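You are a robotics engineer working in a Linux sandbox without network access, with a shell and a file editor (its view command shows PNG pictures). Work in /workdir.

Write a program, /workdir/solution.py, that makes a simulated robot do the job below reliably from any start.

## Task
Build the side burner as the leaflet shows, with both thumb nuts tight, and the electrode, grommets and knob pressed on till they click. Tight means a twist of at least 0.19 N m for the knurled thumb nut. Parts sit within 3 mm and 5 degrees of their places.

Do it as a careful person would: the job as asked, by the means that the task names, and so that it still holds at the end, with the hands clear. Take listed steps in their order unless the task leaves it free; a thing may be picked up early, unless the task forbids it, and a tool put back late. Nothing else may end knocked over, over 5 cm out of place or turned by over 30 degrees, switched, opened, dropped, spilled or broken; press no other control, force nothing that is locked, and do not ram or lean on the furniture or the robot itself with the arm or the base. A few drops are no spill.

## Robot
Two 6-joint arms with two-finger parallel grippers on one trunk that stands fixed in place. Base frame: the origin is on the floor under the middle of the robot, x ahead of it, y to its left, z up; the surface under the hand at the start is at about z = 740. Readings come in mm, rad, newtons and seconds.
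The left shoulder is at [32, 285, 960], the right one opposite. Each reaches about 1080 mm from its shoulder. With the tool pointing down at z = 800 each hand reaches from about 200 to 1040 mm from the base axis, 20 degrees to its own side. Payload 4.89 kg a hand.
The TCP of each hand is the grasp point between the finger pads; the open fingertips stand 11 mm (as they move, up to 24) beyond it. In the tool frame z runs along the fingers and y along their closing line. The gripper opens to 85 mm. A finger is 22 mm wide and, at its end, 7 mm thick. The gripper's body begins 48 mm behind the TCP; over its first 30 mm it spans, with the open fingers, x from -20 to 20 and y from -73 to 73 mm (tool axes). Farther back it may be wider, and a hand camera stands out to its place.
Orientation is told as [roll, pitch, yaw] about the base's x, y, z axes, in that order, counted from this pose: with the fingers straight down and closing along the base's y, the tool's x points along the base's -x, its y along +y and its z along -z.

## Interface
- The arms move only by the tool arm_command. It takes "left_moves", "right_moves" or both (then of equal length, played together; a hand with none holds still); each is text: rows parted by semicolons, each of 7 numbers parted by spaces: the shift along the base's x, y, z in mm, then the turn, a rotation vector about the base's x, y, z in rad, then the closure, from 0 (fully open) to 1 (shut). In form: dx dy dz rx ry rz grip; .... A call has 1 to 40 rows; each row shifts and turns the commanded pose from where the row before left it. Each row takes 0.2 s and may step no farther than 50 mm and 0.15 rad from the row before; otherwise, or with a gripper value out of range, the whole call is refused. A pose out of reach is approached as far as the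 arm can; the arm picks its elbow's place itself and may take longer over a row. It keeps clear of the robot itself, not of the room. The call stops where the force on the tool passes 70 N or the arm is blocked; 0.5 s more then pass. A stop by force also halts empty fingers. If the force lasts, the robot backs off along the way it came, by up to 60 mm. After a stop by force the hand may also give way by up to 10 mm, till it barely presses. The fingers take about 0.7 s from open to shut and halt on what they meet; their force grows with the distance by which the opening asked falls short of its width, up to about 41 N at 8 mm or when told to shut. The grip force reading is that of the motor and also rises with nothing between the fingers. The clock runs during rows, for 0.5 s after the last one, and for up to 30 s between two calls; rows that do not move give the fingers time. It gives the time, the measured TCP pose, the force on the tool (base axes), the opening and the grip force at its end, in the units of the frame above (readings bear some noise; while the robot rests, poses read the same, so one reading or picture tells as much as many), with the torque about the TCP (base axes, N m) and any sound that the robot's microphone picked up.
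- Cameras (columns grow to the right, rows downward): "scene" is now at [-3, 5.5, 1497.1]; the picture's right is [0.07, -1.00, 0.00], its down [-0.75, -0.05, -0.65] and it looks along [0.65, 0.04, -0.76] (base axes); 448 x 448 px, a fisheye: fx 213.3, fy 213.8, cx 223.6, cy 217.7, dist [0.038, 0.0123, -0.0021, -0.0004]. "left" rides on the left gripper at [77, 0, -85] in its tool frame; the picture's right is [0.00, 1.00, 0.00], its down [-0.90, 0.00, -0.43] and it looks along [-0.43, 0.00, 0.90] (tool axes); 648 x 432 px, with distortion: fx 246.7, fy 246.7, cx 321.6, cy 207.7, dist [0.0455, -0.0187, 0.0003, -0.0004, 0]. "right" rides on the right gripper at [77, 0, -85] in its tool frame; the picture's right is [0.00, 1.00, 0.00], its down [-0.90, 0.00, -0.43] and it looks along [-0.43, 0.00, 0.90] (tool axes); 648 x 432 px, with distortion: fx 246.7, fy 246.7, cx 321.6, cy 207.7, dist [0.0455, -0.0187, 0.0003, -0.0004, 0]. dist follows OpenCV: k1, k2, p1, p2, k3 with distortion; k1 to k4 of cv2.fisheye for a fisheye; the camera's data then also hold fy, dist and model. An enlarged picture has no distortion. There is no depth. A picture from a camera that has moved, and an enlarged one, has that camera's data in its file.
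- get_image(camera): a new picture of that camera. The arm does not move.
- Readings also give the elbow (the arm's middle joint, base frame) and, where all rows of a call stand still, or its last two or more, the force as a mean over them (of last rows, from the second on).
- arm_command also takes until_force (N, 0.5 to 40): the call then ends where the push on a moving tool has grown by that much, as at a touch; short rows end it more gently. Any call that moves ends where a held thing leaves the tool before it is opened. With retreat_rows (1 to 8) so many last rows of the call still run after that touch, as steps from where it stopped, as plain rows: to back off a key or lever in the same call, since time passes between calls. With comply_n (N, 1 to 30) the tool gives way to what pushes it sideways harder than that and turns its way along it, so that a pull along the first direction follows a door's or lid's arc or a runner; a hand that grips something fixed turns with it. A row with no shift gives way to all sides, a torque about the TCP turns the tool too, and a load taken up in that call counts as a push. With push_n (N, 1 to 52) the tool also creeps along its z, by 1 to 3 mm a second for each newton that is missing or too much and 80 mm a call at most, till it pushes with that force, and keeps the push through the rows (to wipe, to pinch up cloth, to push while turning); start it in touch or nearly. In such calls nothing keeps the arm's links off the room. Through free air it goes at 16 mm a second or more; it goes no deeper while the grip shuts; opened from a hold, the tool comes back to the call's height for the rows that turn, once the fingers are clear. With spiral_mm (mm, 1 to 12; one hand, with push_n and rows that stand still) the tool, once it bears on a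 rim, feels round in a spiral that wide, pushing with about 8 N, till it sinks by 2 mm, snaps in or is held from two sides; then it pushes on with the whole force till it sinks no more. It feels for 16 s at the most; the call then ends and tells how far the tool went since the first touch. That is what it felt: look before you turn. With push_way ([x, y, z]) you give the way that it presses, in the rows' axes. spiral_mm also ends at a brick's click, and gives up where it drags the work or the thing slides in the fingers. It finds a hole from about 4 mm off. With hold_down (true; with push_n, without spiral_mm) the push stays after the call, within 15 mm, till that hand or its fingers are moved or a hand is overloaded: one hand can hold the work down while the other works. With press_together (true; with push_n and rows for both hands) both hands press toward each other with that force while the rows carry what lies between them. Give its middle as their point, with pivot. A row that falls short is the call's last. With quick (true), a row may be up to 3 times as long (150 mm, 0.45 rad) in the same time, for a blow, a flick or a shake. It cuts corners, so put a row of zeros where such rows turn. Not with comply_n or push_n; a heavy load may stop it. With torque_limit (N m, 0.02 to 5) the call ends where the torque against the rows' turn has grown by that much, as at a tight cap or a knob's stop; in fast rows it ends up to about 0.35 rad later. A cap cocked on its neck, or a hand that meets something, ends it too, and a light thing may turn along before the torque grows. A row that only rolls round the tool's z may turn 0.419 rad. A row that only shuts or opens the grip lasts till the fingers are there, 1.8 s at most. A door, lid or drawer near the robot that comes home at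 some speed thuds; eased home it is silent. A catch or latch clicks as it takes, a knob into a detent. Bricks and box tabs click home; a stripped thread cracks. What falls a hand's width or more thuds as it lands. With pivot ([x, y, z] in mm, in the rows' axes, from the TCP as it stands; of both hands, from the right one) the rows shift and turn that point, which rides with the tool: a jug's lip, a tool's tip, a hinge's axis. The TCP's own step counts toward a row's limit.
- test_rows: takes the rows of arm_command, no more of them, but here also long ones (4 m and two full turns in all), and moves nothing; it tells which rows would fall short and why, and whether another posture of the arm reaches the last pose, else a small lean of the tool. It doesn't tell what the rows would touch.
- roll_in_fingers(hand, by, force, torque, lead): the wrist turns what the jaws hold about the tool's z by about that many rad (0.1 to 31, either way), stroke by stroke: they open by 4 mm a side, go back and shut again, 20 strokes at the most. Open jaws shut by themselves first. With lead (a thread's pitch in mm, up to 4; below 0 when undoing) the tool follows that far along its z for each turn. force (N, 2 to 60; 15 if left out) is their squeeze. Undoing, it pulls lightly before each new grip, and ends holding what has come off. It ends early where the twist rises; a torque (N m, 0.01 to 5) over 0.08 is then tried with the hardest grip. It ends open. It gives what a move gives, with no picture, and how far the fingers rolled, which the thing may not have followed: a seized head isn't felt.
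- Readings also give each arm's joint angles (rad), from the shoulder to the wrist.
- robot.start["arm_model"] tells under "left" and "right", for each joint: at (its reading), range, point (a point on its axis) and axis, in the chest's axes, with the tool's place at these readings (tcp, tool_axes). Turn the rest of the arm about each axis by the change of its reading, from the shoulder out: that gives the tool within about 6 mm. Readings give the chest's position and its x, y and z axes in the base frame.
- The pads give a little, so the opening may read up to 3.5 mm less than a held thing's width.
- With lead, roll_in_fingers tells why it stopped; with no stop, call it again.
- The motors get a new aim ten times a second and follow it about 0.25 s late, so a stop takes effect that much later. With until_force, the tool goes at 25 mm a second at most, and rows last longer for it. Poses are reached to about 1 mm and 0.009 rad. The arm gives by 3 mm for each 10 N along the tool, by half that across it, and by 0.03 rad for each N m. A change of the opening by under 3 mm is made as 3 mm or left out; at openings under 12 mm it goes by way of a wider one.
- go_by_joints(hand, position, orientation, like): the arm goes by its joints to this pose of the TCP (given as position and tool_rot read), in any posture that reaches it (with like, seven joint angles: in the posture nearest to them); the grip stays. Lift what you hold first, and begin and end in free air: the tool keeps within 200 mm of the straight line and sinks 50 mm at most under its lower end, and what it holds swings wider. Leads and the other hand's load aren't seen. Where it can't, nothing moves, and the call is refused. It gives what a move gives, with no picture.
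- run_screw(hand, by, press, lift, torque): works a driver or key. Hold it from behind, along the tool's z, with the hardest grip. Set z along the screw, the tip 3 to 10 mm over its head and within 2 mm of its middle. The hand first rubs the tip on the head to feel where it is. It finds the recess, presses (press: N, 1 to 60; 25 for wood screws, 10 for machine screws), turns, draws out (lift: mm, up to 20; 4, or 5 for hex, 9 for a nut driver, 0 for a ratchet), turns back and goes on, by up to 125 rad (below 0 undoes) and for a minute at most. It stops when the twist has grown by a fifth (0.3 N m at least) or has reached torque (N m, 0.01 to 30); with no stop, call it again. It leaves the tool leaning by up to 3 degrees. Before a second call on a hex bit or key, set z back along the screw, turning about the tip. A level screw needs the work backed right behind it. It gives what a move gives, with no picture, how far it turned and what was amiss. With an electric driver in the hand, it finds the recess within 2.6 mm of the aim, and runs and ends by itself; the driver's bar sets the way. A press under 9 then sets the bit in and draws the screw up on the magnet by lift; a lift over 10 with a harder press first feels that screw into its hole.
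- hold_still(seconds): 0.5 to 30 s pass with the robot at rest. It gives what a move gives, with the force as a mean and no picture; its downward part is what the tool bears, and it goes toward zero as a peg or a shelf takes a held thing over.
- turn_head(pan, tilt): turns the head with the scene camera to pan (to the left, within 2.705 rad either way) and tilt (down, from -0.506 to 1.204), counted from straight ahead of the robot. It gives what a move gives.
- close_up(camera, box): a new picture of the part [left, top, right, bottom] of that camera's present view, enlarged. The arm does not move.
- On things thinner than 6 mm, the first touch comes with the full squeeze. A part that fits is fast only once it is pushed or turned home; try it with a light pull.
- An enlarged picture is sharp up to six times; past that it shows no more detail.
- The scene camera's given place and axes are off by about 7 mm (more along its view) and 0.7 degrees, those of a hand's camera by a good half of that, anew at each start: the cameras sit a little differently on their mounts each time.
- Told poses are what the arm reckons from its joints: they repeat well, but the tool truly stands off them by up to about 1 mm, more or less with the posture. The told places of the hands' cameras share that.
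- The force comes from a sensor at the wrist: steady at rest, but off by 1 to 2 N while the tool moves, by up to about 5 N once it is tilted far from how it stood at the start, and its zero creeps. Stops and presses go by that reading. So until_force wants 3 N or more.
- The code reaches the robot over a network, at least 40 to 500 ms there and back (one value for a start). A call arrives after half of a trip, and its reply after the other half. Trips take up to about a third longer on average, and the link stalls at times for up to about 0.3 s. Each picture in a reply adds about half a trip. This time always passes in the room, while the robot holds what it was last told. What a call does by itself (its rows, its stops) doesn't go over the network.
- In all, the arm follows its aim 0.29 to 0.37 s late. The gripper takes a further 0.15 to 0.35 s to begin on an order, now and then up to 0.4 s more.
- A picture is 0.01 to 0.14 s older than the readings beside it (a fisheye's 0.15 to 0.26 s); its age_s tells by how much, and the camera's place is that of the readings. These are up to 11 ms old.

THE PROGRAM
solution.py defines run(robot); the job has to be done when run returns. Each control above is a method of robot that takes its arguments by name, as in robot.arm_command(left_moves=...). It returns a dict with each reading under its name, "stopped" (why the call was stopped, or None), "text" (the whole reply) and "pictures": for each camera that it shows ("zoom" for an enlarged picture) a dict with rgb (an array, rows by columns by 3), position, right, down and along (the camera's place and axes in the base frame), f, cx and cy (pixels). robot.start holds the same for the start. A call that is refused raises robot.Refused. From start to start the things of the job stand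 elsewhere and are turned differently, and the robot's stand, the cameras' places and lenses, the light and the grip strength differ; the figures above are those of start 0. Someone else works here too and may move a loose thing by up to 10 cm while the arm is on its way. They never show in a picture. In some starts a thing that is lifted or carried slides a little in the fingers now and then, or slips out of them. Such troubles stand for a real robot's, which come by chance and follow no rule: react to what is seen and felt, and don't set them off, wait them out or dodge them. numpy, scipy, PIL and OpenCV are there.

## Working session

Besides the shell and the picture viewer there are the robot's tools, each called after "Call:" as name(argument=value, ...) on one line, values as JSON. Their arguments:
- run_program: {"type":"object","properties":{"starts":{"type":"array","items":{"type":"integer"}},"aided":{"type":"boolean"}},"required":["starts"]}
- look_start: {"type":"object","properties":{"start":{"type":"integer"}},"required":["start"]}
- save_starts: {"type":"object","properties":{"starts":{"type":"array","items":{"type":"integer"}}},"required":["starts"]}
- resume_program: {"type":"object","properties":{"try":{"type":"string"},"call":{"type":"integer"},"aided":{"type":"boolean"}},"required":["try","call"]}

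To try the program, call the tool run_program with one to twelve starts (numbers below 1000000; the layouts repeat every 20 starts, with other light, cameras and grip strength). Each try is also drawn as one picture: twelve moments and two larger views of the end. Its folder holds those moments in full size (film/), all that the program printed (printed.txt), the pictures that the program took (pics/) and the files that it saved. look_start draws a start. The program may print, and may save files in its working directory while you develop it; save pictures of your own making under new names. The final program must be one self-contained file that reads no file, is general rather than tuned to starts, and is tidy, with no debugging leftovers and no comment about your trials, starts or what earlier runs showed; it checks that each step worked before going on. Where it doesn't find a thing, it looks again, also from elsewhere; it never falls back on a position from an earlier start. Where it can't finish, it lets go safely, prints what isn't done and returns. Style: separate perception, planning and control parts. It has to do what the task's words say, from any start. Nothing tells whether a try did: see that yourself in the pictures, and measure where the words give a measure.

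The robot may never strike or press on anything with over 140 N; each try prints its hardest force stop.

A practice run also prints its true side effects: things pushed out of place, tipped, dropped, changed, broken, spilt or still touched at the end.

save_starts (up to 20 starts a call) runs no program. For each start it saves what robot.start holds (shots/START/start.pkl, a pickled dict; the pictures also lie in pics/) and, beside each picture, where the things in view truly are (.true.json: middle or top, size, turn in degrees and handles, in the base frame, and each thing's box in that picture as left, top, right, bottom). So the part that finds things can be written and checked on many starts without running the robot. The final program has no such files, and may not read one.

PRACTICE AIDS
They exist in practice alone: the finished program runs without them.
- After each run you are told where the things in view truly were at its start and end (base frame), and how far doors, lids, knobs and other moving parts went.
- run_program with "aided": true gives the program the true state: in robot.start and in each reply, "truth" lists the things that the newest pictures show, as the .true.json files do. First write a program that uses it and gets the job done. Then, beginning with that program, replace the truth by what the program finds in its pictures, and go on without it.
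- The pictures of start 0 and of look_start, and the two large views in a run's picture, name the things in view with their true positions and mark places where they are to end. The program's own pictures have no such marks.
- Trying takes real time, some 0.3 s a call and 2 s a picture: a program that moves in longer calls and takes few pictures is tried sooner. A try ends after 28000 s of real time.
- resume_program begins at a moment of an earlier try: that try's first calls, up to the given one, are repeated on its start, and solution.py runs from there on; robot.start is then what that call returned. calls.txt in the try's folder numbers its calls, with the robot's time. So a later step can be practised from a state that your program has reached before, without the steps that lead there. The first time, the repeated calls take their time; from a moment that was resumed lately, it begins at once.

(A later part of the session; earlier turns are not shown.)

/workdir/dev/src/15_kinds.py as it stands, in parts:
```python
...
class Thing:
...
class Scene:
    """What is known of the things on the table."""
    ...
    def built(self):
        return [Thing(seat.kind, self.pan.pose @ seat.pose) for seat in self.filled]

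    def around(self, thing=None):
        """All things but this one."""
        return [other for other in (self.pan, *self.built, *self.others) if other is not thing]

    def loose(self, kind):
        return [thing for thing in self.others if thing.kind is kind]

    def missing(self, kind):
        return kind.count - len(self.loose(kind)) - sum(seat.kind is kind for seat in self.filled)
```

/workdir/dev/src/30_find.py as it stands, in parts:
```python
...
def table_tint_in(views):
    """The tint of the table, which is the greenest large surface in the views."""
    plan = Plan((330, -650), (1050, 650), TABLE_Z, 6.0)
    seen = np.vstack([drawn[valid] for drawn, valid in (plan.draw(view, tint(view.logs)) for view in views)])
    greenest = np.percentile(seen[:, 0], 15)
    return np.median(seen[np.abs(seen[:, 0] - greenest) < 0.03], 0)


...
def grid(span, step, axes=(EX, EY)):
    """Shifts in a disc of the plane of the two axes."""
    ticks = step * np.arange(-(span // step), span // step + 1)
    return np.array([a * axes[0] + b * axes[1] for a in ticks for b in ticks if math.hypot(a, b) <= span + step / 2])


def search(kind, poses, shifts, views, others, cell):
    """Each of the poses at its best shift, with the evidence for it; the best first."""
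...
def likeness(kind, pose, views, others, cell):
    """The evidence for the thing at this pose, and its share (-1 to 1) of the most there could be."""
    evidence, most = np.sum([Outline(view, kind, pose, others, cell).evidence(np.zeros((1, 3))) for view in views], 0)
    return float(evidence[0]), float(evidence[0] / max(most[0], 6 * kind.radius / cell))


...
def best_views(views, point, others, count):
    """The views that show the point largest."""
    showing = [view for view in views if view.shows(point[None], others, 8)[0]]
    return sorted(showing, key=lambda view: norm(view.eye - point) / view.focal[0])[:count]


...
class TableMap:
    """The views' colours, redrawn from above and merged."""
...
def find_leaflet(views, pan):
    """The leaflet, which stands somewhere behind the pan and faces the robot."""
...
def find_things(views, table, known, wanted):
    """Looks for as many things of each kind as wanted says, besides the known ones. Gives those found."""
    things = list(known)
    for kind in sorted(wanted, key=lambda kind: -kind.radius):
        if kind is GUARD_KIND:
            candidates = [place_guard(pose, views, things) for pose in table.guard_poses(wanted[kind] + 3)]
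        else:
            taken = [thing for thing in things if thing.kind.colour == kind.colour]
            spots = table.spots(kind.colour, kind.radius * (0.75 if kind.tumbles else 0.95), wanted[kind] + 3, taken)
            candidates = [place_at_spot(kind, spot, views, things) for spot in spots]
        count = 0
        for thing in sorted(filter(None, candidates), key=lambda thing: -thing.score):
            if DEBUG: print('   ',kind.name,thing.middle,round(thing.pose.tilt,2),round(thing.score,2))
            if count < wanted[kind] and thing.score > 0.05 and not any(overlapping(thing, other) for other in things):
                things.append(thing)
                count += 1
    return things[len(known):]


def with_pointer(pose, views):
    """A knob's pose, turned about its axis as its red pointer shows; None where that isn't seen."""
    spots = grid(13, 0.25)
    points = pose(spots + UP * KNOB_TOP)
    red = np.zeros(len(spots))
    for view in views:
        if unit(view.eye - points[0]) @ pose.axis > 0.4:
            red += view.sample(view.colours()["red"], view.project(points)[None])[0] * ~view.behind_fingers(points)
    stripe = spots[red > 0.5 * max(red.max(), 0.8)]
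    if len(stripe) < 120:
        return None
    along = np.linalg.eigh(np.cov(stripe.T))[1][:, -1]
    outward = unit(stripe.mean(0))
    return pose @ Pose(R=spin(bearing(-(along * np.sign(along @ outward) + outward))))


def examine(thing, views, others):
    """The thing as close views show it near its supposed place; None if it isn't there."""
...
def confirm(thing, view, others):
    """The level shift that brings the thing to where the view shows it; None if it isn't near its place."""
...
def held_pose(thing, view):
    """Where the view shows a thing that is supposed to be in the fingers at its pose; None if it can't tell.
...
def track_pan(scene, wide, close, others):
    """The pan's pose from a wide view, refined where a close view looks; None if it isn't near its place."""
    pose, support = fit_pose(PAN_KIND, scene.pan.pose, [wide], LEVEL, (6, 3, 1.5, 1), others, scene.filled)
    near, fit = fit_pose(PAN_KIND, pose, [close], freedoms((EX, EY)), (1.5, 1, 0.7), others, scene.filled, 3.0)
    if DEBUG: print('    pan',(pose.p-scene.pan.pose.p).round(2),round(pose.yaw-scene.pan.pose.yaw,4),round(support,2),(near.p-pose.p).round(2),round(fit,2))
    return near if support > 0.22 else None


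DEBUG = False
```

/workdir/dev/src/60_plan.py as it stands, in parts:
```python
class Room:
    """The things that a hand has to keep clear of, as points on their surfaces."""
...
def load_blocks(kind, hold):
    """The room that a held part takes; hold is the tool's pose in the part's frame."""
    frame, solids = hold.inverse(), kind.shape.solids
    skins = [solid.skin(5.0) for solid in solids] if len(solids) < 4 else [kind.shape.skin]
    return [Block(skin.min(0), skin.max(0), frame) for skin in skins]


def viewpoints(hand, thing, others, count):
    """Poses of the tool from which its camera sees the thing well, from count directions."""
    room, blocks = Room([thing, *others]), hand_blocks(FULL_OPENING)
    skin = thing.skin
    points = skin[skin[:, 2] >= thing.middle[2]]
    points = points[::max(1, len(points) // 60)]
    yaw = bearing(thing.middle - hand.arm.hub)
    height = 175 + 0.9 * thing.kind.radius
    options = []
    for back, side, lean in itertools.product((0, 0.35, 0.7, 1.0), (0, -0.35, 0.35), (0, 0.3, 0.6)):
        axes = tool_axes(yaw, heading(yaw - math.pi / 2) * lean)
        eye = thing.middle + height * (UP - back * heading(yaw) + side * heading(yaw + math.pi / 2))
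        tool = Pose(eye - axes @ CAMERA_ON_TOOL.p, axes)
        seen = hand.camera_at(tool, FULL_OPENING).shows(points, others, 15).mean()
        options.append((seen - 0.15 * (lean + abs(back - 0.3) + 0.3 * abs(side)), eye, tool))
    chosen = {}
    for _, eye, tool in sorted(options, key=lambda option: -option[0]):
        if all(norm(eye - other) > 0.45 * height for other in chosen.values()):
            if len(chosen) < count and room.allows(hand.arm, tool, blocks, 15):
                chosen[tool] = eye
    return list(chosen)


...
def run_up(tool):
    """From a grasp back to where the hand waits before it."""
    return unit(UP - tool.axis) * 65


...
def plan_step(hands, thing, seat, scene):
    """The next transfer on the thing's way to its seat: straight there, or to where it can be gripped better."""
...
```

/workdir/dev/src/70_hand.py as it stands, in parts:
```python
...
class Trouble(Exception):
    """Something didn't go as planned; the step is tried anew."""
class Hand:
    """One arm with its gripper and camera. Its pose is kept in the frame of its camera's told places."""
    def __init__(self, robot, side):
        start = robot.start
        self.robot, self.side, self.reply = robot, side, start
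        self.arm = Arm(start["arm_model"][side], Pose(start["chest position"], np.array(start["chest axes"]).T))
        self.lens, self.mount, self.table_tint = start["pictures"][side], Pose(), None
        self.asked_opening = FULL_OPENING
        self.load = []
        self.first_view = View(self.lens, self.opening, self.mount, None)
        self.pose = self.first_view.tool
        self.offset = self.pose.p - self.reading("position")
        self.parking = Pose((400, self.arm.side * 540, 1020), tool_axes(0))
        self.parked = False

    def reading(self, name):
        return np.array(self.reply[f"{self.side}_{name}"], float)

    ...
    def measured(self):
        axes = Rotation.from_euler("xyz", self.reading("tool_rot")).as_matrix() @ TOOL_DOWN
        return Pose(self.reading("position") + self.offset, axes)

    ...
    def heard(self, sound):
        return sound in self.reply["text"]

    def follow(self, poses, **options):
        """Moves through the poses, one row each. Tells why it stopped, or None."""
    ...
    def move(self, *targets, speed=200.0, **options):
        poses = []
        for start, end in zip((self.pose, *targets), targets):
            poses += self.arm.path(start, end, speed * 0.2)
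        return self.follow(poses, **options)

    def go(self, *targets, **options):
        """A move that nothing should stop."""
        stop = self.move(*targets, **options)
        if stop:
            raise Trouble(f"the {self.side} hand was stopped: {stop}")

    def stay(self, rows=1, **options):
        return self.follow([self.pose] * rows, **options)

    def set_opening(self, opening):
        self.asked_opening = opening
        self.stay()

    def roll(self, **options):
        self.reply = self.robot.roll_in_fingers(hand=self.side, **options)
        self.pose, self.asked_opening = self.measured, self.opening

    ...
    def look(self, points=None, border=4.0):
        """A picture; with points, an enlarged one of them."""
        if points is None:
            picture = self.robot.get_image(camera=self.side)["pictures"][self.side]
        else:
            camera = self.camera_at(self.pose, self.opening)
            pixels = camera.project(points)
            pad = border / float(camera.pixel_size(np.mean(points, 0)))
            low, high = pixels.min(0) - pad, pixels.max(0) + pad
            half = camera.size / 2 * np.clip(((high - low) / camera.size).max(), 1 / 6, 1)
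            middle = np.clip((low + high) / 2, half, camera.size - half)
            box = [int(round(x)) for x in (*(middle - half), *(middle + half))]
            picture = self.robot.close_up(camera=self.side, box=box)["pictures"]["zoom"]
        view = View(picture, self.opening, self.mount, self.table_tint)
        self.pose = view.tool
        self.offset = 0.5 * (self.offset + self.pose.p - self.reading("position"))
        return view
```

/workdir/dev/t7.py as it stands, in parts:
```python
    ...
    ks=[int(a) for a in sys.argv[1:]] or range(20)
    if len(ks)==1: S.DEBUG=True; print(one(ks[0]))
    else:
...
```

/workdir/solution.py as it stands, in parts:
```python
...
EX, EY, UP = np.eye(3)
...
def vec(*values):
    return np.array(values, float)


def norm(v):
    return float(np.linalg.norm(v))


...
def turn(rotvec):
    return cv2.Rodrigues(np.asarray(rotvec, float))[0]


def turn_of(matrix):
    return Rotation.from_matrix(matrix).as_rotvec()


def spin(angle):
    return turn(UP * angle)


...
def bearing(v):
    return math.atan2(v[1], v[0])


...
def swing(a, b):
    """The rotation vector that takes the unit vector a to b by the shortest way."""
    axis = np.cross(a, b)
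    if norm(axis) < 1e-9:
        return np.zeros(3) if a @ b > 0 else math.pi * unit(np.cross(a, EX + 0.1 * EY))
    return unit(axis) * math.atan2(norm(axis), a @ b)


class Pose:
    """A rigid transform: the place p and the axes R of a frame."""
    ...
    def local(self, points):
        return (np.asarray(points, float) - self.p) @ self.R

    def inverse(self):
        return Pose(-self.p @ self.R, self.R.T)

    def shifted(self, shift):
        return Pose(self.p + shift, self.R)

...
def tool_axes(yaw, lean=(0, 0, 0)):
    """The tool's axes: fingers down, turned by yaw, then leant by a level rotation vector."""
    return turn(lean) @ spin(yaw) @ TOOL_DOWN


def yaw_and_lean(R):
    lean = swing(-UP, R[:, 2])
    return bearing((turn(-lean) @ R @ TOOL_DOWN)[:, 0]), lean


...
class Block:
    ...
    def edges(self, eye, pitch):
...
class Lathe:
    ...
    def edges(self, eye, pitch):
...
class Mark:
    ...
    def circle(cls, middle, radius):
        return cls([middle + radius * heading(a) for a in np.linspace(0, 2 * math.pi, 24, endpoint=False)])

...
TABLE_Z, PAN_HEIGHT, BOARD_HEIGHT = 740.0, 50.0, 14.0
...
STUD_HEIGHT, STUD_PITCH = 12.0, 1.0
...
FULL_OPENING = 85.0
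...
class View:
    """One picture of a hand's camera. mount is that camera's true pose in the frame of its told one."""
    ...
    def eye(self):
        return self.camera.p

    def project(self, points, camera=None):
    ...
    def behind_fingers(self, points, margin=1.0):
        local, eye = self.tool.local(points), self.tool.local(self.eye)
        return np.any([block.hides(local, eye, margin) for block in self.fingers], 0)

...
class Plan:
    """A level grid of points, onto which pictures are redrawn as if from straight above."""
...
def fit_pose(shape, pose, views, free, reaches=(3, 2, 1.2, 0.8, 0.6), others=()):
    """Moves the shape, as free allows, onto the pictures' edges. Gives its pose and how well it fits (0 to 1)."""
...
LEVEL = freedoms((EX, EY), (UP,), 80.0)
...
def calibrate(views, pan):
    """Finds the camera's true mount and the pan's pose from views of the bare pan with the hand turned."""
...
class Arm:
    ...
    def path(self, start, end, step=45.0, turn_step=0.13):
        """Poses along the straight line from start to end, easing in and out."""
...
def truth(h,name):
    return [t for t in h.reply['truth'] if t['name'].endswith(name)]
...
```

```bash
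cd /workdir/dev; python - <<'EOF'
p='src/30_find.py'; s=open(p).read()
out=[]
for l in s.split('\n'):
    if 'if DEBUG:' in l: l=l.replace('if DEBUG: print(','dbg(')+'  #D'
    if l.startswith('DEBUG = '): continue
    out.append(l)
open(p,'w').write('\n'.join(out).rstrip('\n')+'\n')
EOF
cat > build.py <<'EOF'
import glob,sys,re
def source(extra=(),debug=True):
    s=''.join(open(f).read() for f in sorted(glob.glob('/workdir/dev/src/*.py')))
    if not debug: return '\n'.join(l for l in s.split('\n') if not l.rstrip().endswith('#D'))
    return s+''.join('\n'+open(f).read() for f in ['/workdir/dev/dbg.py',*extra])
if __name__=='__main__':
    a=sys.argv[1:]
    open('/workdir/solution.py','w').write(source([x for x in a if x!='final'],'final' not in a).rstrip('\n')+'\n')
EOF
cat > src/80_job.py <<'EOF'


# ======================================================================================
# The job
# ======================================================================================

ATTEMPTS = 7        # for each part
TOUCH = 5.0         # the force that counts as a touch
PRESS = 36.0        # the force with which push fits are pressed home
NUT_TORQUE = 0.3    # N m


class Builder:
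    """Does the leaflet's steps in their order, with one hand at a time while the other one is parked."""

    def __init__(self, robot):
        self.hands = [Hand(robot, side) for side in ("left", "right")]
        self.scene = None

    # ---- Moving about

    def park(self, hand):
        if not hand.parked:
            route = self.scene and Room(self.scene.around()).route(hand.arm, hand.pose, hand.parking, hand.blocks)
            hand.go(*(route or [hand.pose.shifted(UP * max(0, 950 - hand.pose.p[2])), hand.parking]))
            hand.parked = True

    def call_on(self, hand):
        """Leaves the table to this hand."""
        for other in self.hands:
            if other is not hand:
                self.park(other)

    def travel(self, hand, target):
        self.call_on(hand)
        route = Room(self.scene.around()).route(hand.arm, hand.pose, target, hand.blocks)
        if route is None:
            raise Trouble(f"the {hand.side} hand has no way to its next place")
        hand.go(*route)

    # ---- Looking about

    def tour(self, hand, poses):
        """Pictures from poses high over the table."""
        self.call_on(hand)
        hand.asked_opening, views = FULL_OPENING, []
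        for pose in filter(None, map(hand.arm.within_reach, poses)):
            if self.scene and not views:
                self.travel(hand, pose)
            else:
                hand.go(pose)
            views.append(hand.look())
        return views

    def find_pan(self, views):
        """The pan's rough pose from these views, or else from new ones."""
        more = (view for hand in self.hands for view in self.tour(hand, survey_poses(hand.arm)))
        pan = next(filter(None, map(spot_pan, itertools.chain(views, more))), None)
        if pan is None:
            raise Trouble("the pan isn't to be seen")
        return pan

    def prepare(self):
        """Calibrates the cameras on the pan and finds all things."""
        pan, views = self.find_pan([hand.first_view for hand in self.hands]), []
        for hand in self.hands:
            for _ in range(3):
                close = self.tour(hand, calibration_poses(hand.arm, pan))
                mount, fitted, support = calibrate(close, pan)
                dbg('calibrated', hand.side, mount.p, turn_of(mount.R), fitted.p, fitted.yaw, support)  #D
                if support > 0.4:
                    hand.mount, pan = mount, fitted
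                    break
                pan = self.find_pan(close[::-1])
            else:
                raise Trouble(f"the {hand.side} camera doesn't show the pan well")
            wide = self.tour(hand, survey_poses(hand.arm))
            hand.table_tint = table_tint_in(wide)
            for view in close + wide:
                view.table_tint = hand.table_tint
            views += close + wide
        scene = Scene(pan)
        scene.others.append(find_leaflet(views[-6:] + views[7:13], pan))
        scene.table = TableMap(views, scene.around())
        wanted = {kind: kind.count for kind in (BOARD_KIND, *PART_KINDS)}
        scene.others += find_things(views, scene.table, scene.around(), wanted)
        self.scene = scene
        dbg_scene(scene)  #D

    def survey(self):
        """Looks over the table anew, for the things that aren't where they were."""
        scene = self.scene
        hands = sorted(self.hands, key=lambda hand: hand.parked)
        views = [view for hand in hands for view in self.tour(hand, survey_poses(hand.arm))]
        scene.others = [thing for thing in scene.others if still_there(thing, views, scene.around(thing))]
        fixed = [thing for thing in scene.around() if thing.kind in (PAN_KIND, LEAFLET_KIND)]
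        wanted = {kind: scene.missing(kind) for kind in (BOARD_KIND, *PART_KINDS) if scene.missing(kind)}
        scene.others += find_things(views, TableMap(views, fixed), scene.around(), wanted)
        dbg_scene(scene)  #D

    def study(self, hand, thing):
        """Looks closely at a loose part and brings its pose up to date."""
        others, views = self.scene.around(thing), []
        hand.asked_opening = FULL_OPENING
        for pose in viewpoints(hand, thing, others, 2):
            self.travel(hand, pose)
            views.append(hand.look(thing.skin, 12))
        found = examine(thing, views, others) if views else None
        dbg_thing('studied', hand, thing, found)  #D
        if found is None:
            self.scene.others.remove(thing)
            raise Trouble(f"the {thing.kind.name} isn't where it was")
        thing.pose = found.pose

    # ---- Handling

    def choose(self, seat):
        """The next transfer that brings a part nearer to the seat."""
        scene = self.scene
        if not scene.loose(seat.kind):
            self.survey()
        target = scene.pan.pose(seat.pose.p)
        for thing in sorted(scene.loose(seat.kind), key=lambda thing: norm(thing.middle - target)):
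            hand = min(self.hands, key=lambda hand: norm(thing.middle - hand.arm.hub) + 100 * hand.parked)
            self.study(hand, thing)
            transfer = plan_step(self.hands, thing, seat, scene)
            if transfer and transfer.hand is not hand:
                self.study(transfer.hand, thing)
                transfer = plan_step(self.hands, thing, seat, scene)
            if transfer:
                return transfer
        raise Trouble(f"no {seat.kind.name} is within reach")

    def take(self, transfer):
        """Grips the part and lifts it."""
        hand, thing = transfer.hand, transfer.thing
        back = run_up(thing.pose @ transfer.hold)
        hand.asked_opening = transfer.opening
        self.travel(hand, (thing.pose @ transfer.hold).shifted(back))
        shift = confirm(thing, hand.look(thing.skin), self.scene.around(thing))
        if shift is None:
            raise Trouble(f"the {thing.kind.name} has moved")
        thing.pose = thing.pose.shifted(shift)
        grasp = thing.pose @ transfer.hold
        if hand.feel(grasp.shifted(0.6 * back), grasp, force=TOUCH, last_speed=20):
            raise Trouble(f"the fingers met something on their way to the {thing.kind.name}")
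        hand.set_opening(max(0.0, transfer.width - thing.kind.squeeze))
        dbg_hand('gripped', hand, grasp)  #D
        if not hand.holds(transfer.width):
            raise Trouble(f"the fingers didn't get the {thing.kind.name}")
        self.scene.others.remove(thing)
        hand.carry(thing.kind, transfer.hold)
        hand.go(hand.pose.shifted(UP * LIFT), speed=100)

    def aim(self, transfer):
        """Carries the part over its goal and looks at both. Gives the pose of the tool at which the part is there."""
        hand, goal, scene = transfer.hand, transfer.goal, self.scene
        kind = transfer.thing.kind
        target = transfer.target
        self.travel(hand, (target @ hand.hold).shifted(UP * goal.rise))
        if not hand.holds(transfer.width):
            raise Trouble(f"the {kind.name} has left the fingers")
        view = hand.look((hand.pose @ hand.hold.inverse())(kind.shape.skin), 8)
        held = held_pose(Thing(kind, view.tool @ hand.hold.inverse()), view)
        if held is None:
            raise Trouble(f"the {kind.name} isn't seen in the fingers")
        hand.carry(kind, held.inverse() @ view.tool)
        dbg_thing('held', hand, Thing(kind, view.tool @ transfer.hold.inverse()), Thing(kind, held))  #D
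        if goal.seat:
            wide, close = hand.look(), hand.look(target(kind.shape.skin), 35)
            pan = track_pan(scene, wide, close, [Thing(kind, held), *scene.others])
            if pan is None:
                raise Trouble("the pan has moved")
            transfer.target = target = pan @ scene.pan.pose.inverse() @ target
            scene.pan.pose = pan
        if goal.turns == 24:
            target = Pose(target.p, turn(swing(held.axis, target.axis)) @ held.R)
        return target @ hand.hold

    def put(self, transfer):
        """Brings the held part to its goal and lets go of it."""
        hand, seat, kind = transfer.hand, transfer.goal.seat, transfer.thing.kind
        home = self.aim(transfer)
        depth = seat.depth if seat else 0.0
        hand.go(home.shifted(UP * (depth + 12)), speed=60)
        hand.look()  #D
        dbg_hand('over', hand, home)  #D
        hand.feel(home.shifted(UP * (depth + 3)), home.shifted(UP * -4), force=TOUCH)
        dbg_hand('touched', hand, home)  #D
        if seat:
            self.fix(hand, seat, home)
        hand.release(transfer.opening)
        hand.go(hand.pose.shifted(run_up(hand.pose)), speed=100)
        if seat:
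            self.scene.filled.append(seat)
            hand.look(self.scene.built[-1].skin, 10)  #D
            dbg_thing('built', hand, self.scene.built[-1], self.scene.built[-1])  #D
        else:
            self.scene.others.append(Thing(kind, transfer.target))

    def fix(self, hand, seat, home):
        """Works the held part, which touches the work, into its seat."""
        def gap():
            return hand.measured.p[2] - home.p[2]

        down = [0.0, 0.0, -1.0]
        if gap() > seat.depth - 2 and seat.fixing != "screw":
            hand.stay(2, push_n=10.0, push_way=down, spiral_mm=3.0)
            dbg_hand('spiral', hand, home)  #D
        if seat.fixing == "press":
            hand.stay(10, push_n=PRESS, push_way=down)
            dbg_hand('pressed', hand, home)  #D
        if seat.fixing == "screw":
            for _ in range(6):
                hand.roll(by=31.0, lead=STUD_PITCH, torque=NUT_TORQUE)
                dbg_hand('rolled', hand, home)  #D
                if hand.heard("rose to the torque"):
                    break

    def recover(self):
        for hand in self.hands:
            if not hand.parked:
                hand.release(min(FULL_OPENING, hand.opening + 12))
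                hand.move(hand.pose.shifted(run_up(hand.pose)), speed=100)

    def fill(self, seat):
        for _ in range(ATTEMPTS):
            try:
                transfer = self.choose(seat)
                dbg_transfer(transfer)  #D
                self.take(transfer)
                self.put(transfer)
            except Trouble as trouble:
                print(f"Trying anew, as {trouble}.")
                self.recover()
            if seat in self.scene.filled:
                return True
        return False

    def build(self):
        self.prepare()
        for step in STEPS:
            for seat in step:
                if not self.fill(seat):
                    return


def run(robot):
    robot = dbg_robot(robot)  #D
    builder = Builder(robot)
    builder.build()
    for hand in builder.hands:
        builder.park(hand)
    dbg_end()  #D
EOF
python - <<'EOF'
p='/workdir/dev/src/70_hand.py'; s=open(p).read()
s=s.replace("        self.load = []\n","        self.hold, self.load = None, []\n")
s=s.replace('''    def roll(self, **options):''','''    def feel(self, near, end, force, last_speed=8.0):
        """Goes by way of near to end, the last stretch slowly, till it touches something. Tells whether it did."""
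        poses = self.arm.path(self.pose, near, 5.0, 0.05) + self.arm.path(near, end, last_speed * 0.2, 0.05)
        return self.follow(poses, until_force=force) is not None

    def holds(self, width):
        return max(0.7 * width - 2, 0.3) < self.opening < width + 6

    def carry(self, kind, hold):
        """Notes that it holds a part; hold is the tool's pose in the part's frame."""
        self.hold, self.load = hold, load_blocks(kind, hold)

    def release(self, opening):
        self.hold, self.load = None, []
        self.set_opening(opening)

    def roll(self, **options):''')
s=s.replace("        self.offset = 0.5 *","        dbg_view(self, picture)  #D\n        self.offset = 0.5 *")
open(p,'w').write(s)
p='/workdir/dev/src/60_plan.py'; s=open(p).read()
s=s.replace('''def viewpoints(''','''def camera_over(eye, axes):
    """The pose of the tool with these axes that has its camera at eye."""
    return Pose(eye - axes @ CAMERA_ON_TOOL.p, axes)


def calibration_poses(arm, pan):
    """Poses that show the pan from near and far, with the hand turned widely."""
    middle, poses = pan(EY * -20), []
    for yaw, back, side, height in ((-2.1, 50, 0, 260), (-2.1, 10, 0, 160), (0, 10, 0, 160), (0, 60, 130, 240),
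                                    (0, 60, -130, 240), (2.1, 50, 0, 260), (2.1, 10, 0, 160)):
        yaw += bearing(middle - arm.hub)
        poses.append(camera_over(middle + spin(yaw) @ vec(-back, side, height), tool_axes(yaw)))
    return poses


def survey_poses(arm):
    """Poses that show the arm's half of the table."""
    return [camera_over(vec(x, arm.side * y, TABLE_Z + 270), tool_axes(0, -EY * pitch)) for x, y, pitch in (
        (400, 190, 0), (590, 190, 0), (680, 190, 0.45), (760, 450, 0.2), (590, 450, 0), (400, 450, 0))]


def viewpoints(''')
s=s.replace("        tool = Pose(eye - axes @ CAMERA_ON_TOOL.p, axes)\n","        tool = camera_over(eye, axes)\n")
open(p,'w').write(s)
p='/workdir/dev/src/30_find.py'; s=open(p).read()
s=s.replace('''def with_pointer(''','''def still_there(thing, views, others):
    """Whether the views show the thing at its place, or don't show that place at all."""
    showing = best_views(views, thing.middle + UP * 5, others, 3)
    if not showing or thing.kind is LEAFLET_KIND:
        return True
    if thing.kind is GUARD_KIND:
        return fit_pose(GUARD_KIND, thing.pose, showing, LEVEL, (3, 1.5), others)[1] > 0.25
    cell = np.clip(thing.kind.radius / 25, 1.5, 5)
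    pose = search(thing.kind, [thing.pose], grid(2 * cell, cell), showing, others, cell)[0][1]
    return likeness(thing.kind, pose, showing, others, cell)[1] > 0.05


def with_pointer(''')
s=s.replace("dbg('   ',kind.name,thing.middle","dbg2('   ',kind.name,thing.middle")
open(p,'w').write(s)
EOF
cat > dbg.py <<'EOF'
import pickle, time as _time
np.set_printoptions(precision=2,suppress=True,linewidth=250)
_D=dict(truth={},log=[],t=0,n=0,last=None,out=None,t0=_time.time())
def _fmt(a):
    if isinstance(a,(float,np.floating)): return f'{a:.3f}'.rstrip('0')
    if isinstance(a,np.ndarray): return '['+' '.join(f'{x:.3g}' if abs(x)<0.1 and abs(x)>=0.0005 else f'{x:.1f}' for x in a.ravel())+']'
    if isinstance(a,(tuple,list)): return '('+' '.join(map(_fmt,a))+')'
    return str(a)
def dbg(*a):
    if _D['out'] is None: _D['out']=open('dbg.txt','w')
    print(f"c{_D['n']} v{len(_D['log'])} t{_D['t']:.0f}",*map(_fmt,a),file=_D['out'],flush=True)
def dbg2(*a): pass
def _note(r):
    _D['t']=r.get('time_s',_D['t']); _D['last']=r
    if r.get('truth') is not None and r.get('pictures'): _D['truth']=r['truth']
def dbg_robot(robot):
    class Spy:
        start=robot.start; Refused=robot.Refused
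        def __getattr__(self,name):
            f=getattr(robot,name)
            def call(**k):
                r=f(**k); _D['n']+=1; _note(r)
                ex=_extra(r)
                if ex: dbg('   ~',name,{a:b for a,b in k.items() if 'moves' not in a},ex)
                return r
            return call
    _note(robot.start)
    return Spy()
def _extra(r):
    return ' | '.join(l for l in r['text'].split('\n') if l and not l.startswith(('left_','right_','chest','head','time_s','left joints','right joints','truth'))).replace('; the commanded pose now lies on the row\'s line, as far along as the tool got','').replace('the force on the tool changed by as much as was asked','FORCE')[:400]
def _true(kind,near):
    c=[t for t in _D['truth'] if t['name'].endswith(kind.name.split()[-1])]
    return min(c,key=lambda t:norm(near-t['centre'])) if c else None
def dbg_view(h,pic):
    pic=dict(pic); pic['rgb']=cv2.imencode('.png',np.asarray(pic['rgb'])[...,:3])[1]
    if 'views' not in _D: _D['views']=open('views.pkl','wb')
    pickle.dump((h.side,pic,h.opening,h.mount.p,h.mount.R,h.table_tint,_D['truth'],_D['n']),_D['views']); _D['views'].flush(); _D['log'].append(0)
def dbg_scene(sc):
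    dbg('scene',*[f"{t.kind.name.split()[-1][:4]}{_fmt(t.middle.round())}T{t.pose.tilt:.1f}s{t.score:.2f}" for t in sc.others])
def dbg_thing(tag,h,old,new):
    if new is None: return dbg(tag,old.kind.name,'NONE at',old.middle)
    t=_true(new.kind,new.middle)
    dbg(tag,h.side[0],new.kind.name,new.middle,'moved',new.middle-old.middle,'tilt',round(math.degrees(new.pose.tilt),1),'yaw',round(math.degrees(new.pose.yaw),1),'s',new.score,*(('TRUE',vec(*t['centre'])-new.middle,t['tilt'],t['yaw'],t['foot_top_z']) if t else ()))
    dbg('      @',tag,new.kind.name.replace(' ','_'),*[f'{x:.5f}' for x in (*new.pose.p,*turn_of(new.pose.R))])
def dbg_hand(tag,h,ref):
    dbg(tag,h.side[0],'d',h.measured.p-ref.p,'r',turn_of(h.measured.R@ref.R.T),'F',h.reading('ft_force'),'w',h.opening,'g',h.reading('grasp_force'))
def dbg_transfer(t):
    g=t.thing.pose@t.hold; p=t.target@t.hold
    dbg('== transfer',t.thing.kind.name,t.hand.side,'cost',t.cost,'grasp',g.p,yaw_and_lean(g.R),'put',p.p,yaw_and_lean(p.R),'seat' if t.goal.seat else 'table')
def dbg_end(): dbg('end real',_time.time()-_D['t0'])
EOF
cat > S.py <<'EOF'
import glob as _g
for _f in sorted(_g.glob('/workdir/dev/src/*.py'))+['/workdir/dev/dbg.py']: exec(compile(open(_f).read(),_f,'exec'))
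VERBOSE=False
def dbg(*a):
    if VERBOSE: print(*map(_fmt,a))
dbg2=dbg
import pickle, json, time
from mont import mont
np.set_printoptions(precision=3,suppress=True,linewidth=200)
def overlay(view,items,scale=1):
    im=cv2.resize(view.rgb[...,::-1].copy(),None,fx=scale,fy=scale,interpolation=cv2.INTER_CUBIC)
    for shape,pose in items:
        pts,_=shape.edges(pose.local(view.eye)); w=pose(pts)
        if len(w)==0: continue
        hid=view.behind_fingers(w)
        for (u,v),h in zip((view.project(w)+.5)*scale-.5,hid):
            if -5<u<5000 and -5<v<5000: cv2.circle(im,(int(round(u*16)),int(round(v*16))),12,(255,0,255) if h else (0,255,255),-1,cv2.LINE_AA,4)
    return im
def load(run):
    log=pickle.load(open(f'/workdir/runs/{run}/log.pkl','rb')); out=[]
    for tag,side,pic,op,mp,mR in log:
        v=View(pic,op,Pose(mp,mR),None); v.tag=tag; v.side=side; v.opening=op; out.append(v)
    return out
def rundir(run): return sorted(_g.glob(f'/workdir/runs/{run}*'))[-1]
def views_of(run,idx):
    f=open(rundir(run)+'/views.pkl','rb'); out={}; k=0
    while k<=max(idx):
        try: side,pic,op,mp,mR,tt,truth,n=pickle.load(f)
        except EOFError: break
        if k in idx:
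            pic['rgb']=cv2.imdecode(pic['rgb'],1); v=View(pic,op,Pose(mp,mR),tt); v.side=side; v.truth=truth; v.opening=op; out[k]=v
        k+=1
    return [out[k] for k in idx if k in out]
def truths(run): return pickle.load(open(f'/workdir/runs/{run}/truth.pkl','rb'))
def runof(k): return sorted(p.split('/')[-1] for p in _g.glob(f'/workdir/runs/01[234]_start{k}'))[-1]
EOF
sed -i 's/S.DEBUG=True/S.VERBOSE=True/' t7.py; python build.py; python -c "import ast;ast.parse(open('/workdir/solution.py').read())"; cat mont.py; df -h /workdir | tail -1; du -sh /workdir/runs
```

```text
import sys,cv2,numpy as np,os
def mont(files,out,cols=3,scale=1.0,label=True):
    ims=[]
    for f in files:
        im=cv2.imread(f) if isinstance(f,str) else f.copy()
        if im is None: continue
        if scale!=1: im=cv2.resize(im,None,fx=scale,fy=scale,interpolation=cv2.INTER_AREA if scale<1 else cv2.INTER_CUBIC)
        if label and isinstance(f,str): cv2.putText(im,os.path.basename(f)[:-4],(3,14),0,0.5,(0,255,255),1)
        ims.append(im)
    H=max(i.shape[0] for i in ims);W=max(i.shape[1] for i in ims)
    rows=(len(ims)+cols-1)//cols
    M=np.zeros((rows*H,cols*W,3),np.uint8)
    for k,i in enumerate(ims):
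        r,c=divmod(k,cols); M[r*H:r*H+i.shape[0],c*W:c*W+i.shape[1]]=i
    cv2.imwrite(out,M)
if __name__=='__main__':
    mont(sys.argv[4:],sys.argv[1],int(sys.argv[2]),float(sys.argv[3]))
/dev/vda        252G  2.6G   79G   4% /
1.2G	/workdir/runs
```

```bash
cd /workdir/dev; cat >> dbg.py <<'EOF'
_KINDS={k.name:k for k in (*PART_KINDS,PAN_KIND,BOARD_KIND,LEAFLET_KIND)}
_SEATS=[s for st in STEPS for s in st]
_RES=None
def dbg_checkpoint(b):
    sc=b.scene; P=lambda p:(p.p,p.R)
    st=dict(n=_D['n'],hands=[dict(mount=P(h.mount),tint=h.table_tint,pose=P(h.pose),offset=h.offset,asked=h.asked_opening,parked=h.parked) for h in b.hands],
        pan=P(sc.pan.pose),others=[(t.kind.name,P(t.pose),t.score) for t in sc.others],filled=[_SEATS.index(s) for s in sc.filled],on_table=sc.table.on_table,start=_D.get('start'))
    pickle.dump(st,open(f"state_{_D['n']}.pkl",'wb')); dbg('checkpoint')
def _scene_of(st):
    sc=Scene(Pose(*st['pan'])); sc.others=[Thing(_KINDS[n],Pose(*p),s) for n,p,s in st['others']]; sc.filled=[_SEATS[i] for i in st['filled']]
    sc.table=TableMap.__new__(TableMap); sc.table.on_table=st['on_table']; sc.table.plan=Plan((280,-760),(1160,760),TABLE_Z+12,3.0)
    return sc
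def dbg_builder(robot):
    if _RES is None:
        _D['start']={k:v for k,v in robot.start.items() if k!='pictures'}; _D['start']['pictures']={s:robot.start['pictures'][s] for s in('left','right')}
        return Builder(dbg_robot(robot))
    st=pickle.load(open(_RES,'rb')); now=robot.start; spy=dbg_robot(robot); spy.start=_D['start']=st['start']; _D['n']=st['n']
    b=Builder(spy); b.scene=_scene_of(st); b.prepare=lambda:None
    for h,d in zip(b.hands,st['hands']):
        h.mount,h.table_tint,h.pose,h.offset,h.asked_opening,h.parked=Pose(*d['mount']),d['tint'],Pose(*d['pose']),d['offset'],d['asked'],d['parked']; h.reply=now
    return b
EOF
python - <<'EOF'
p='/workdir/dev/src/80_job.py'; s=open(p).read()
s=s.replace("""    robot = dbg_robot(robot)  #D
    builder = Builder(robot)
""","""    builder = Builder(robot)  #F
    builder = dbg_builder(robot)  #D
""")
s=s.replace("""            try:
                transfer = self.choose(seat)""","""            try:
                dbg_checkpoint(self)  #D
                transfer = self.choose(seat)""")
s=s.replace("if not self.fill(seat):","if seat not in self.scene.filled and not self.fill(seat):")
open(p,'w').write(s)
EOF
cat > build.py <<'EOF'
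import glob,sys,re
def source(extra=(),debug=True):
    s=''.join(open(f).read() for f in sorted(glob.glob('/workdir/dev/src/*.py')))
    if not debug: return '\n'.join(l.replace('  #F','') for l in s.split('\n') if not l.rstrip().endswith('#D'))
    s='\n'.join(l for l in s.split('\n') if not l.endswith('#F'))
    s+='\n'+open('/workdir/dev/dbg.py').read()
    for f in extra: s+='\n'+(f"_RES={glob.glob(f)[0]!r}" if f.endswith('.pkl') else open(f).read())
    return s
if __name__=='__main__':
    a=sys.argv[1:]
    open('/workdir/solution.py','w').write(source([x for x in a if x!='final'],'final' not in a).rstrip('\n')+'\n')
EOF
python build.py
```

```text
(no output)
```

Call:
run_program(starts=[0,6,7,16], aided=true)

```text
start 0: the program ran to its end; ended at 1086 s after 373 calls; force stops 0; side effects: none; picture: runs/015_start0/film.png
truly, at the start (base frame, mm): side burner pan middle [729.0, 100.0, 773.0], turned 91.0 degrees; burner base middle [671.0, 352.0, 751.0], turned -115.0 degrees; brass flame ring middle [464.0, 248.0, 749.0], turned 9.0 degrees; burner cap middle [509.0, 440.0, 747.0], turned -65.0 degrees; pan support middle [800.0, 562.0, 767.0], turned 111.0 degrees; wind guard middle [815.0, -229.0, 767.0], turned -151.0 degrees; wind guard middle [916.0, -402.0, 767.0], turned -30.0 degrees; red grommet middle [541.0, -43.0, 749.0], turned -69.0 degrees; red grommet middle [830.0, -130.0, 749.0], turned -153.0 degrees; red grommet middle [448.0, -247.0, 749.0], turned 149.0 degrees; red grommet middle [560.0, -283.0, 749.0], turned 176.0 degrees; white electrode middle [781.0, -122.0, 746.0], turned -129.0 degrees; small black knob middle [553.0, -98.0, 753.0], turned 29.0 degrees; knurled thumb nut middle [554.0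, 152.0, 747.0], turned -54.0 degrees; knurled thumb nut middle [744.0, -374.0, 747.0], turned -167.0 degrees; small parts board middle [659.0, -211.0, 753.0], turned -90.0 degrees
truly, at the end (base frame, mm): side burner pan middle [728.0, 100.0, 773.0], turned 91.0 degrees; burner base middle [708.0, 109.0, 801.0], turned -89.0 degrees; brass flame ring middle [709.0, 108.0, 815.0], turned 11.0 degrees; burner cap middle [708.0, 109.0, 825.0], turned -94.0 degrees; pan support middle [708.0, 109.0, 822.0], turned 91.0 degrees; wind guard middle [660.0, 171.0, 817.0], turned 1.0 degrees; wind guard middle [662.0, 45.0, 817.0], turned 91.0 degrees; red grommet middle [777.0, 180.0, 793.0], turned -38.0 degrees; red grommet middle [779.0, 40.0, 793.0], turned 163.0 degrees; white electrode middle [752.0, 110.0, 801.0], turned 32.0 degrees; small black knob middle [823.0, 186.0, 806.0], turned 93.0 degrees; knurled thumb nut middle [707.0, 171.0, 801.0], turned -151.0 degrees; gas valve middle [666.0, -714.0, 793.0], turned -94.0 degrees; gas valve middle [666.0, -778.0, 793.0], turned -90.0 degrees

start 6: the program crashed; ended at 81 s after 43 calls; force stops 0; side effects: none; picture: runs/015_start6/film.png
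truly, at the start (base frame, mm): side burner pan middle [645.0, -51.0, 773.0], turned 86.0 degrees; burner base middle [410.0, 161.0, 751.0], turned 7.0 degrees; brass flame ring middle [571.0, 337.0, 749.0], turned 100.0 degrees; burner cap middle [636.0, 450.0, 747.0], turned -85.0 degrees; pan support middle [681.0, 209.0, 767.0], turned -90.0 degrees; wind guard middle [731.0, -286.0, 767.0], turned -10.0 degrees; wind guard middle [717.0, -418.0, 767.0], turned -85.0 degrees; red grommet middle [635.0, -417.0, 749.0], turned 164.0 degrees; red grommet middle [691.0, -535.0, 749.0], turned -113.0 degrees; red grommet middle [832.0, -463.0, 749.0], turned -130.0 degrees; red grommet middle [469.0, -118.0, 749.0], turned -51.0 degrees; white electrode middle [378.0, -335.0, 746.0], turned -97.0 degrees; small black knob middle [436.0, -353.0, 753.0], turned -140.0 degrees; knurled thumb nut middle [443.0, -410.0, 747.0], turned -3.0 degrees; knurled thumb nut middle [444.0, -186.0, 747.0], turned -167.0 degrees; small parts board middle [559.0, -361.0, 753.0], turned -90.0 degrees
truly, at the end (base frame, mm): side burner pan middle [645.0, -51.0, 773.0], turned 86.0 degrees; burner base middle [410.0, 161.0, 751.0], turned 7.0 degrees; brass flame ring middle [571.0, 337.0, 749.0], turned 100.0 degrees; pan support middle [681.0, 209.0, 767.0], turned -90.0 degrees; wind guard middle [731.0, -286.0, 767.0], turned -10.0 degrees; wind guard middle [717.0, -418.0, 767.0], turned -85.0 degrees; red grommet middle [635.0, -417.0, 749.0], turned 164.0 degrees; red grommet middle [691.0, -535.0, 749.0], turned -113.0 degrees; red grommet middle [832.0, -463.0, 749.0], turned -130.0 degrees; red grommet middle [469.0, -118.0, 749.0], turned -51.0 degrees; white electrode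 middle [378.0, -335.0, 746.0], turned -97.0 degrees; small black knob middle [436.0, -353.0, 753.0], turned -140.0 degrees; knurled thumb nut middle [443.0, -410.0, 747.0], turned -3.0 degrees; knurled thumb nut middle [444.0, -186.0, 747.0], turned -167.0 degrees; leaflet middle [912.0, -98.0, 873.0], turned -91.0 degrees; small parts board middle [559.0, -361.0, 753.0], turned -90.0 degrees
Traceback (most recent call last):
  File "solution.py", line 1884, in run
    builder.build()
    ~~~~~~~~~~~~~^^
  File "solution.py", line 1875, in build
    self.prepare()
    ~~~~~~~~~~~~^^
  File "solution.py", line 1709, in prepare
    raise Trouble(f"the {hand.side} camera doesn't show the pan well")
<run_path>.Trouble: the left camera doesn't show the pan well

start 7: the program ran to its end; ended at 918 s after 338 calls; force stops 0; side effects: none; picture: runs/015_start7/film.png
truly, at the start (base frame, mm): side burner pan middle [636.0, 61.0, 773.0], turned -93.0 degrees; burner base middle [388.0, 283.0, 751.0], turned -20.0 degrees; brass flame ring middle [550.0, 334.0, 749.0], turned -12.0 degrees; burner cap middle [567.0, 458.0, 747.0], turned 172.0 degrees; pan support middle [687.0, 312.0, 767.0], turned 10.0 degrees; wind guard middle [701.0, -174.0, 767.0], turned -88.0 degrees; wind guard middle [700.0, -355.0, 767.0], turned -90.0 degrees; red grommet middle [369.0, -215.0, 749.0], turned 105.0 degrees; red grommet middle [412.0, -262.0, 749.0], turned 12.0 degrees; red grommet middle [405.0, -408.0, 749.0], turned -70.0 degrees; red grommet middle [369.0, -286.0, 749.0], turned -57.0 degrees; white electrode middle [559.0, -444.0, 746.0], turned 158.0 degrees; small black knob middle [794.0, -343.0, 753.0], turned 111.0 degrees; knurled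 thumb nut middle [786.0, -229.0, 747.0], turned 77.0 degrees; knurled thumb nut middle [479.0, -168.0, 747.0], turned -119.0 degrees; small parts board middle [559.0, -261.0, 753.0], turned -90.0 degrees
truly, at the end (base frame, mm): side burner pan middle [635.0, 61.0, 773.0], turned -93.0 degrees; burner base middle [654.0, 51.0, 801.0], turned -93.0 degrees; brass flame ring middle [655.0, 50.0, 815.0], turned -29.0 degrees; burner cap middle [655.0, 51.0, 825.0], turned 139.0 degrees; pan support middle [655.0, 51.0, 822.0], turned -3.0 degrees; wind guard middle [699.0, -14.0, 817.0], turned 177.0 degrees; wind guard middle [706.0, 111.0, 817.0], turned -93.0 degrees; red grommet middle [588.0, 124.0, 793.0], turned 109.0 degrees; red grommet middle [581.0, -16.0, 793.0], turned 20.0 degrees; red grommet middle [728.0, 117.0, 793.0], turned -70.0 degrees; red grommet middle [721.0, -23.0, 793.0], turned -57.0 degrees; white electrode middle [611.0, 53.0, 801.0], turned -147.0 degrees; small black knob middle [535.0, -19.0, 807.0], turned -93.0 degrees; knurled thumb nut middle [652.0, -11.0, 801.0], turned 92.0 degrees; knurled thumb nut middle [658.0, 113.0, 801.0], turned -118.0 degrees; gas valve middle [566.0, -764.0, 793.0], turned -94.0 degrees

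start 16: the program ran to its end; ended at 755 s after 188 calls; force stops 0; side effects: none; picture: runs/015_start16/film.png
truly, at the start (base frame, mm): side burner pan middle [653.0, 100.0, 773.0], turned 174.0 degrees; burner base middle [554.0, 355.0, 751.0], turned -111.0 degrees; brass flame ring middle [412.0, 332.0, 749.0], turned -150.0 degrees; burner cap middle [647.0, 558.0, 747.0], turned 93.0 degrees; pan support middle [755.0, 388.0, 767.0], turned -97.0 degrees; wind guard middle [892.0, -200.0, 767.0], turned 85.0 degrees; wind guard middle [829.0, -342.0, 767.0], turned 5.0 degrees; red grommet middle [788.0, -84.0, 749.0], turned 65.0 degrees; red grommet middle [716.0, -390.0, 749.0], turned -41.0 degrees; red grommet middle [454.0, -200.0, 749.0], turned -46.0 degrees; red grommet middle [495.0, -249.0, 749.0], turned -97.0 degrees; white electrode middle [459.0, 4.0, 746.0], turned 11.0 degrees; small black knob middle [562.0, -394.0, 753.0], turned -150.0 degrees; knurled thumb nut middle [520.0, -159.0, 747.0], turned -81.0 degrees; knurled thumb nut middle [687.0, -252.0, 747.0], turned -92.0 degrees; small parts board middle [609.0, -211.0, 753.0], turned -90.0 degrees
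truly, at the end (base frame, mm): side burner pan middle [652.0, 101.0, 773.0], turned 174.0 degrees; burner base middle [641.0, 82.0, 801.0], turned 174.0 degrees; brass flame ring middle [412.0, 332.0, 749.0], turned -150.0 degrees; burner cap middle [647.0, 558.0, 747.0], turned 93.0 degrees; pan support middle [755.0, 388.0, 767.0], turned -97.0 degrees; wind guard middle [892.0, -200.0, 767.0], turned 85.0 degrees; wind guard middle [829.0, -342.0, 767.0], turned 5.0 degrees; red grommet middle [788.0, -84.0, 749.0], turned 65.0 degrees; red grommet middle [716.0, -390.0, 749.0], turned -41.0 degrees; red grommet middle [454.0, -200.0, 749.0], turned -46.0 degrees; red grommet middle [495.0, -249.0, 749.0], turned -97.0 degrees; white electrode middle [459.0, 4.0, 746.0], turned 11.0 degrees; small black knob middle [562.0, -394.0, 753.0], turned -150.0 degrees; knurled thumb nut middle [702.0, 76.0, 801.0], turned -102.0 degrees; knurled thumb nut middle [579.0, 88.0, 801.0], turned -73.0 degrees; gas valve middle [616.0, -714.0, 793.0], turned -94.0 degrees
Trying anew, as the fingers met something on their way to the electrode.
Trying anew, as the fingers met something on their way to the electrode.
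Trying anew, as the fingers met something on their way to the electrode.
Trying anew, as the fingers met something on their way to the electrode.
Trying anew, as the fingers met something on their way to the electrode.
Trying anew, as the fingers met something on their way to the electrode.
Trying anew, as the fingers met something on their way to the electrode.
```

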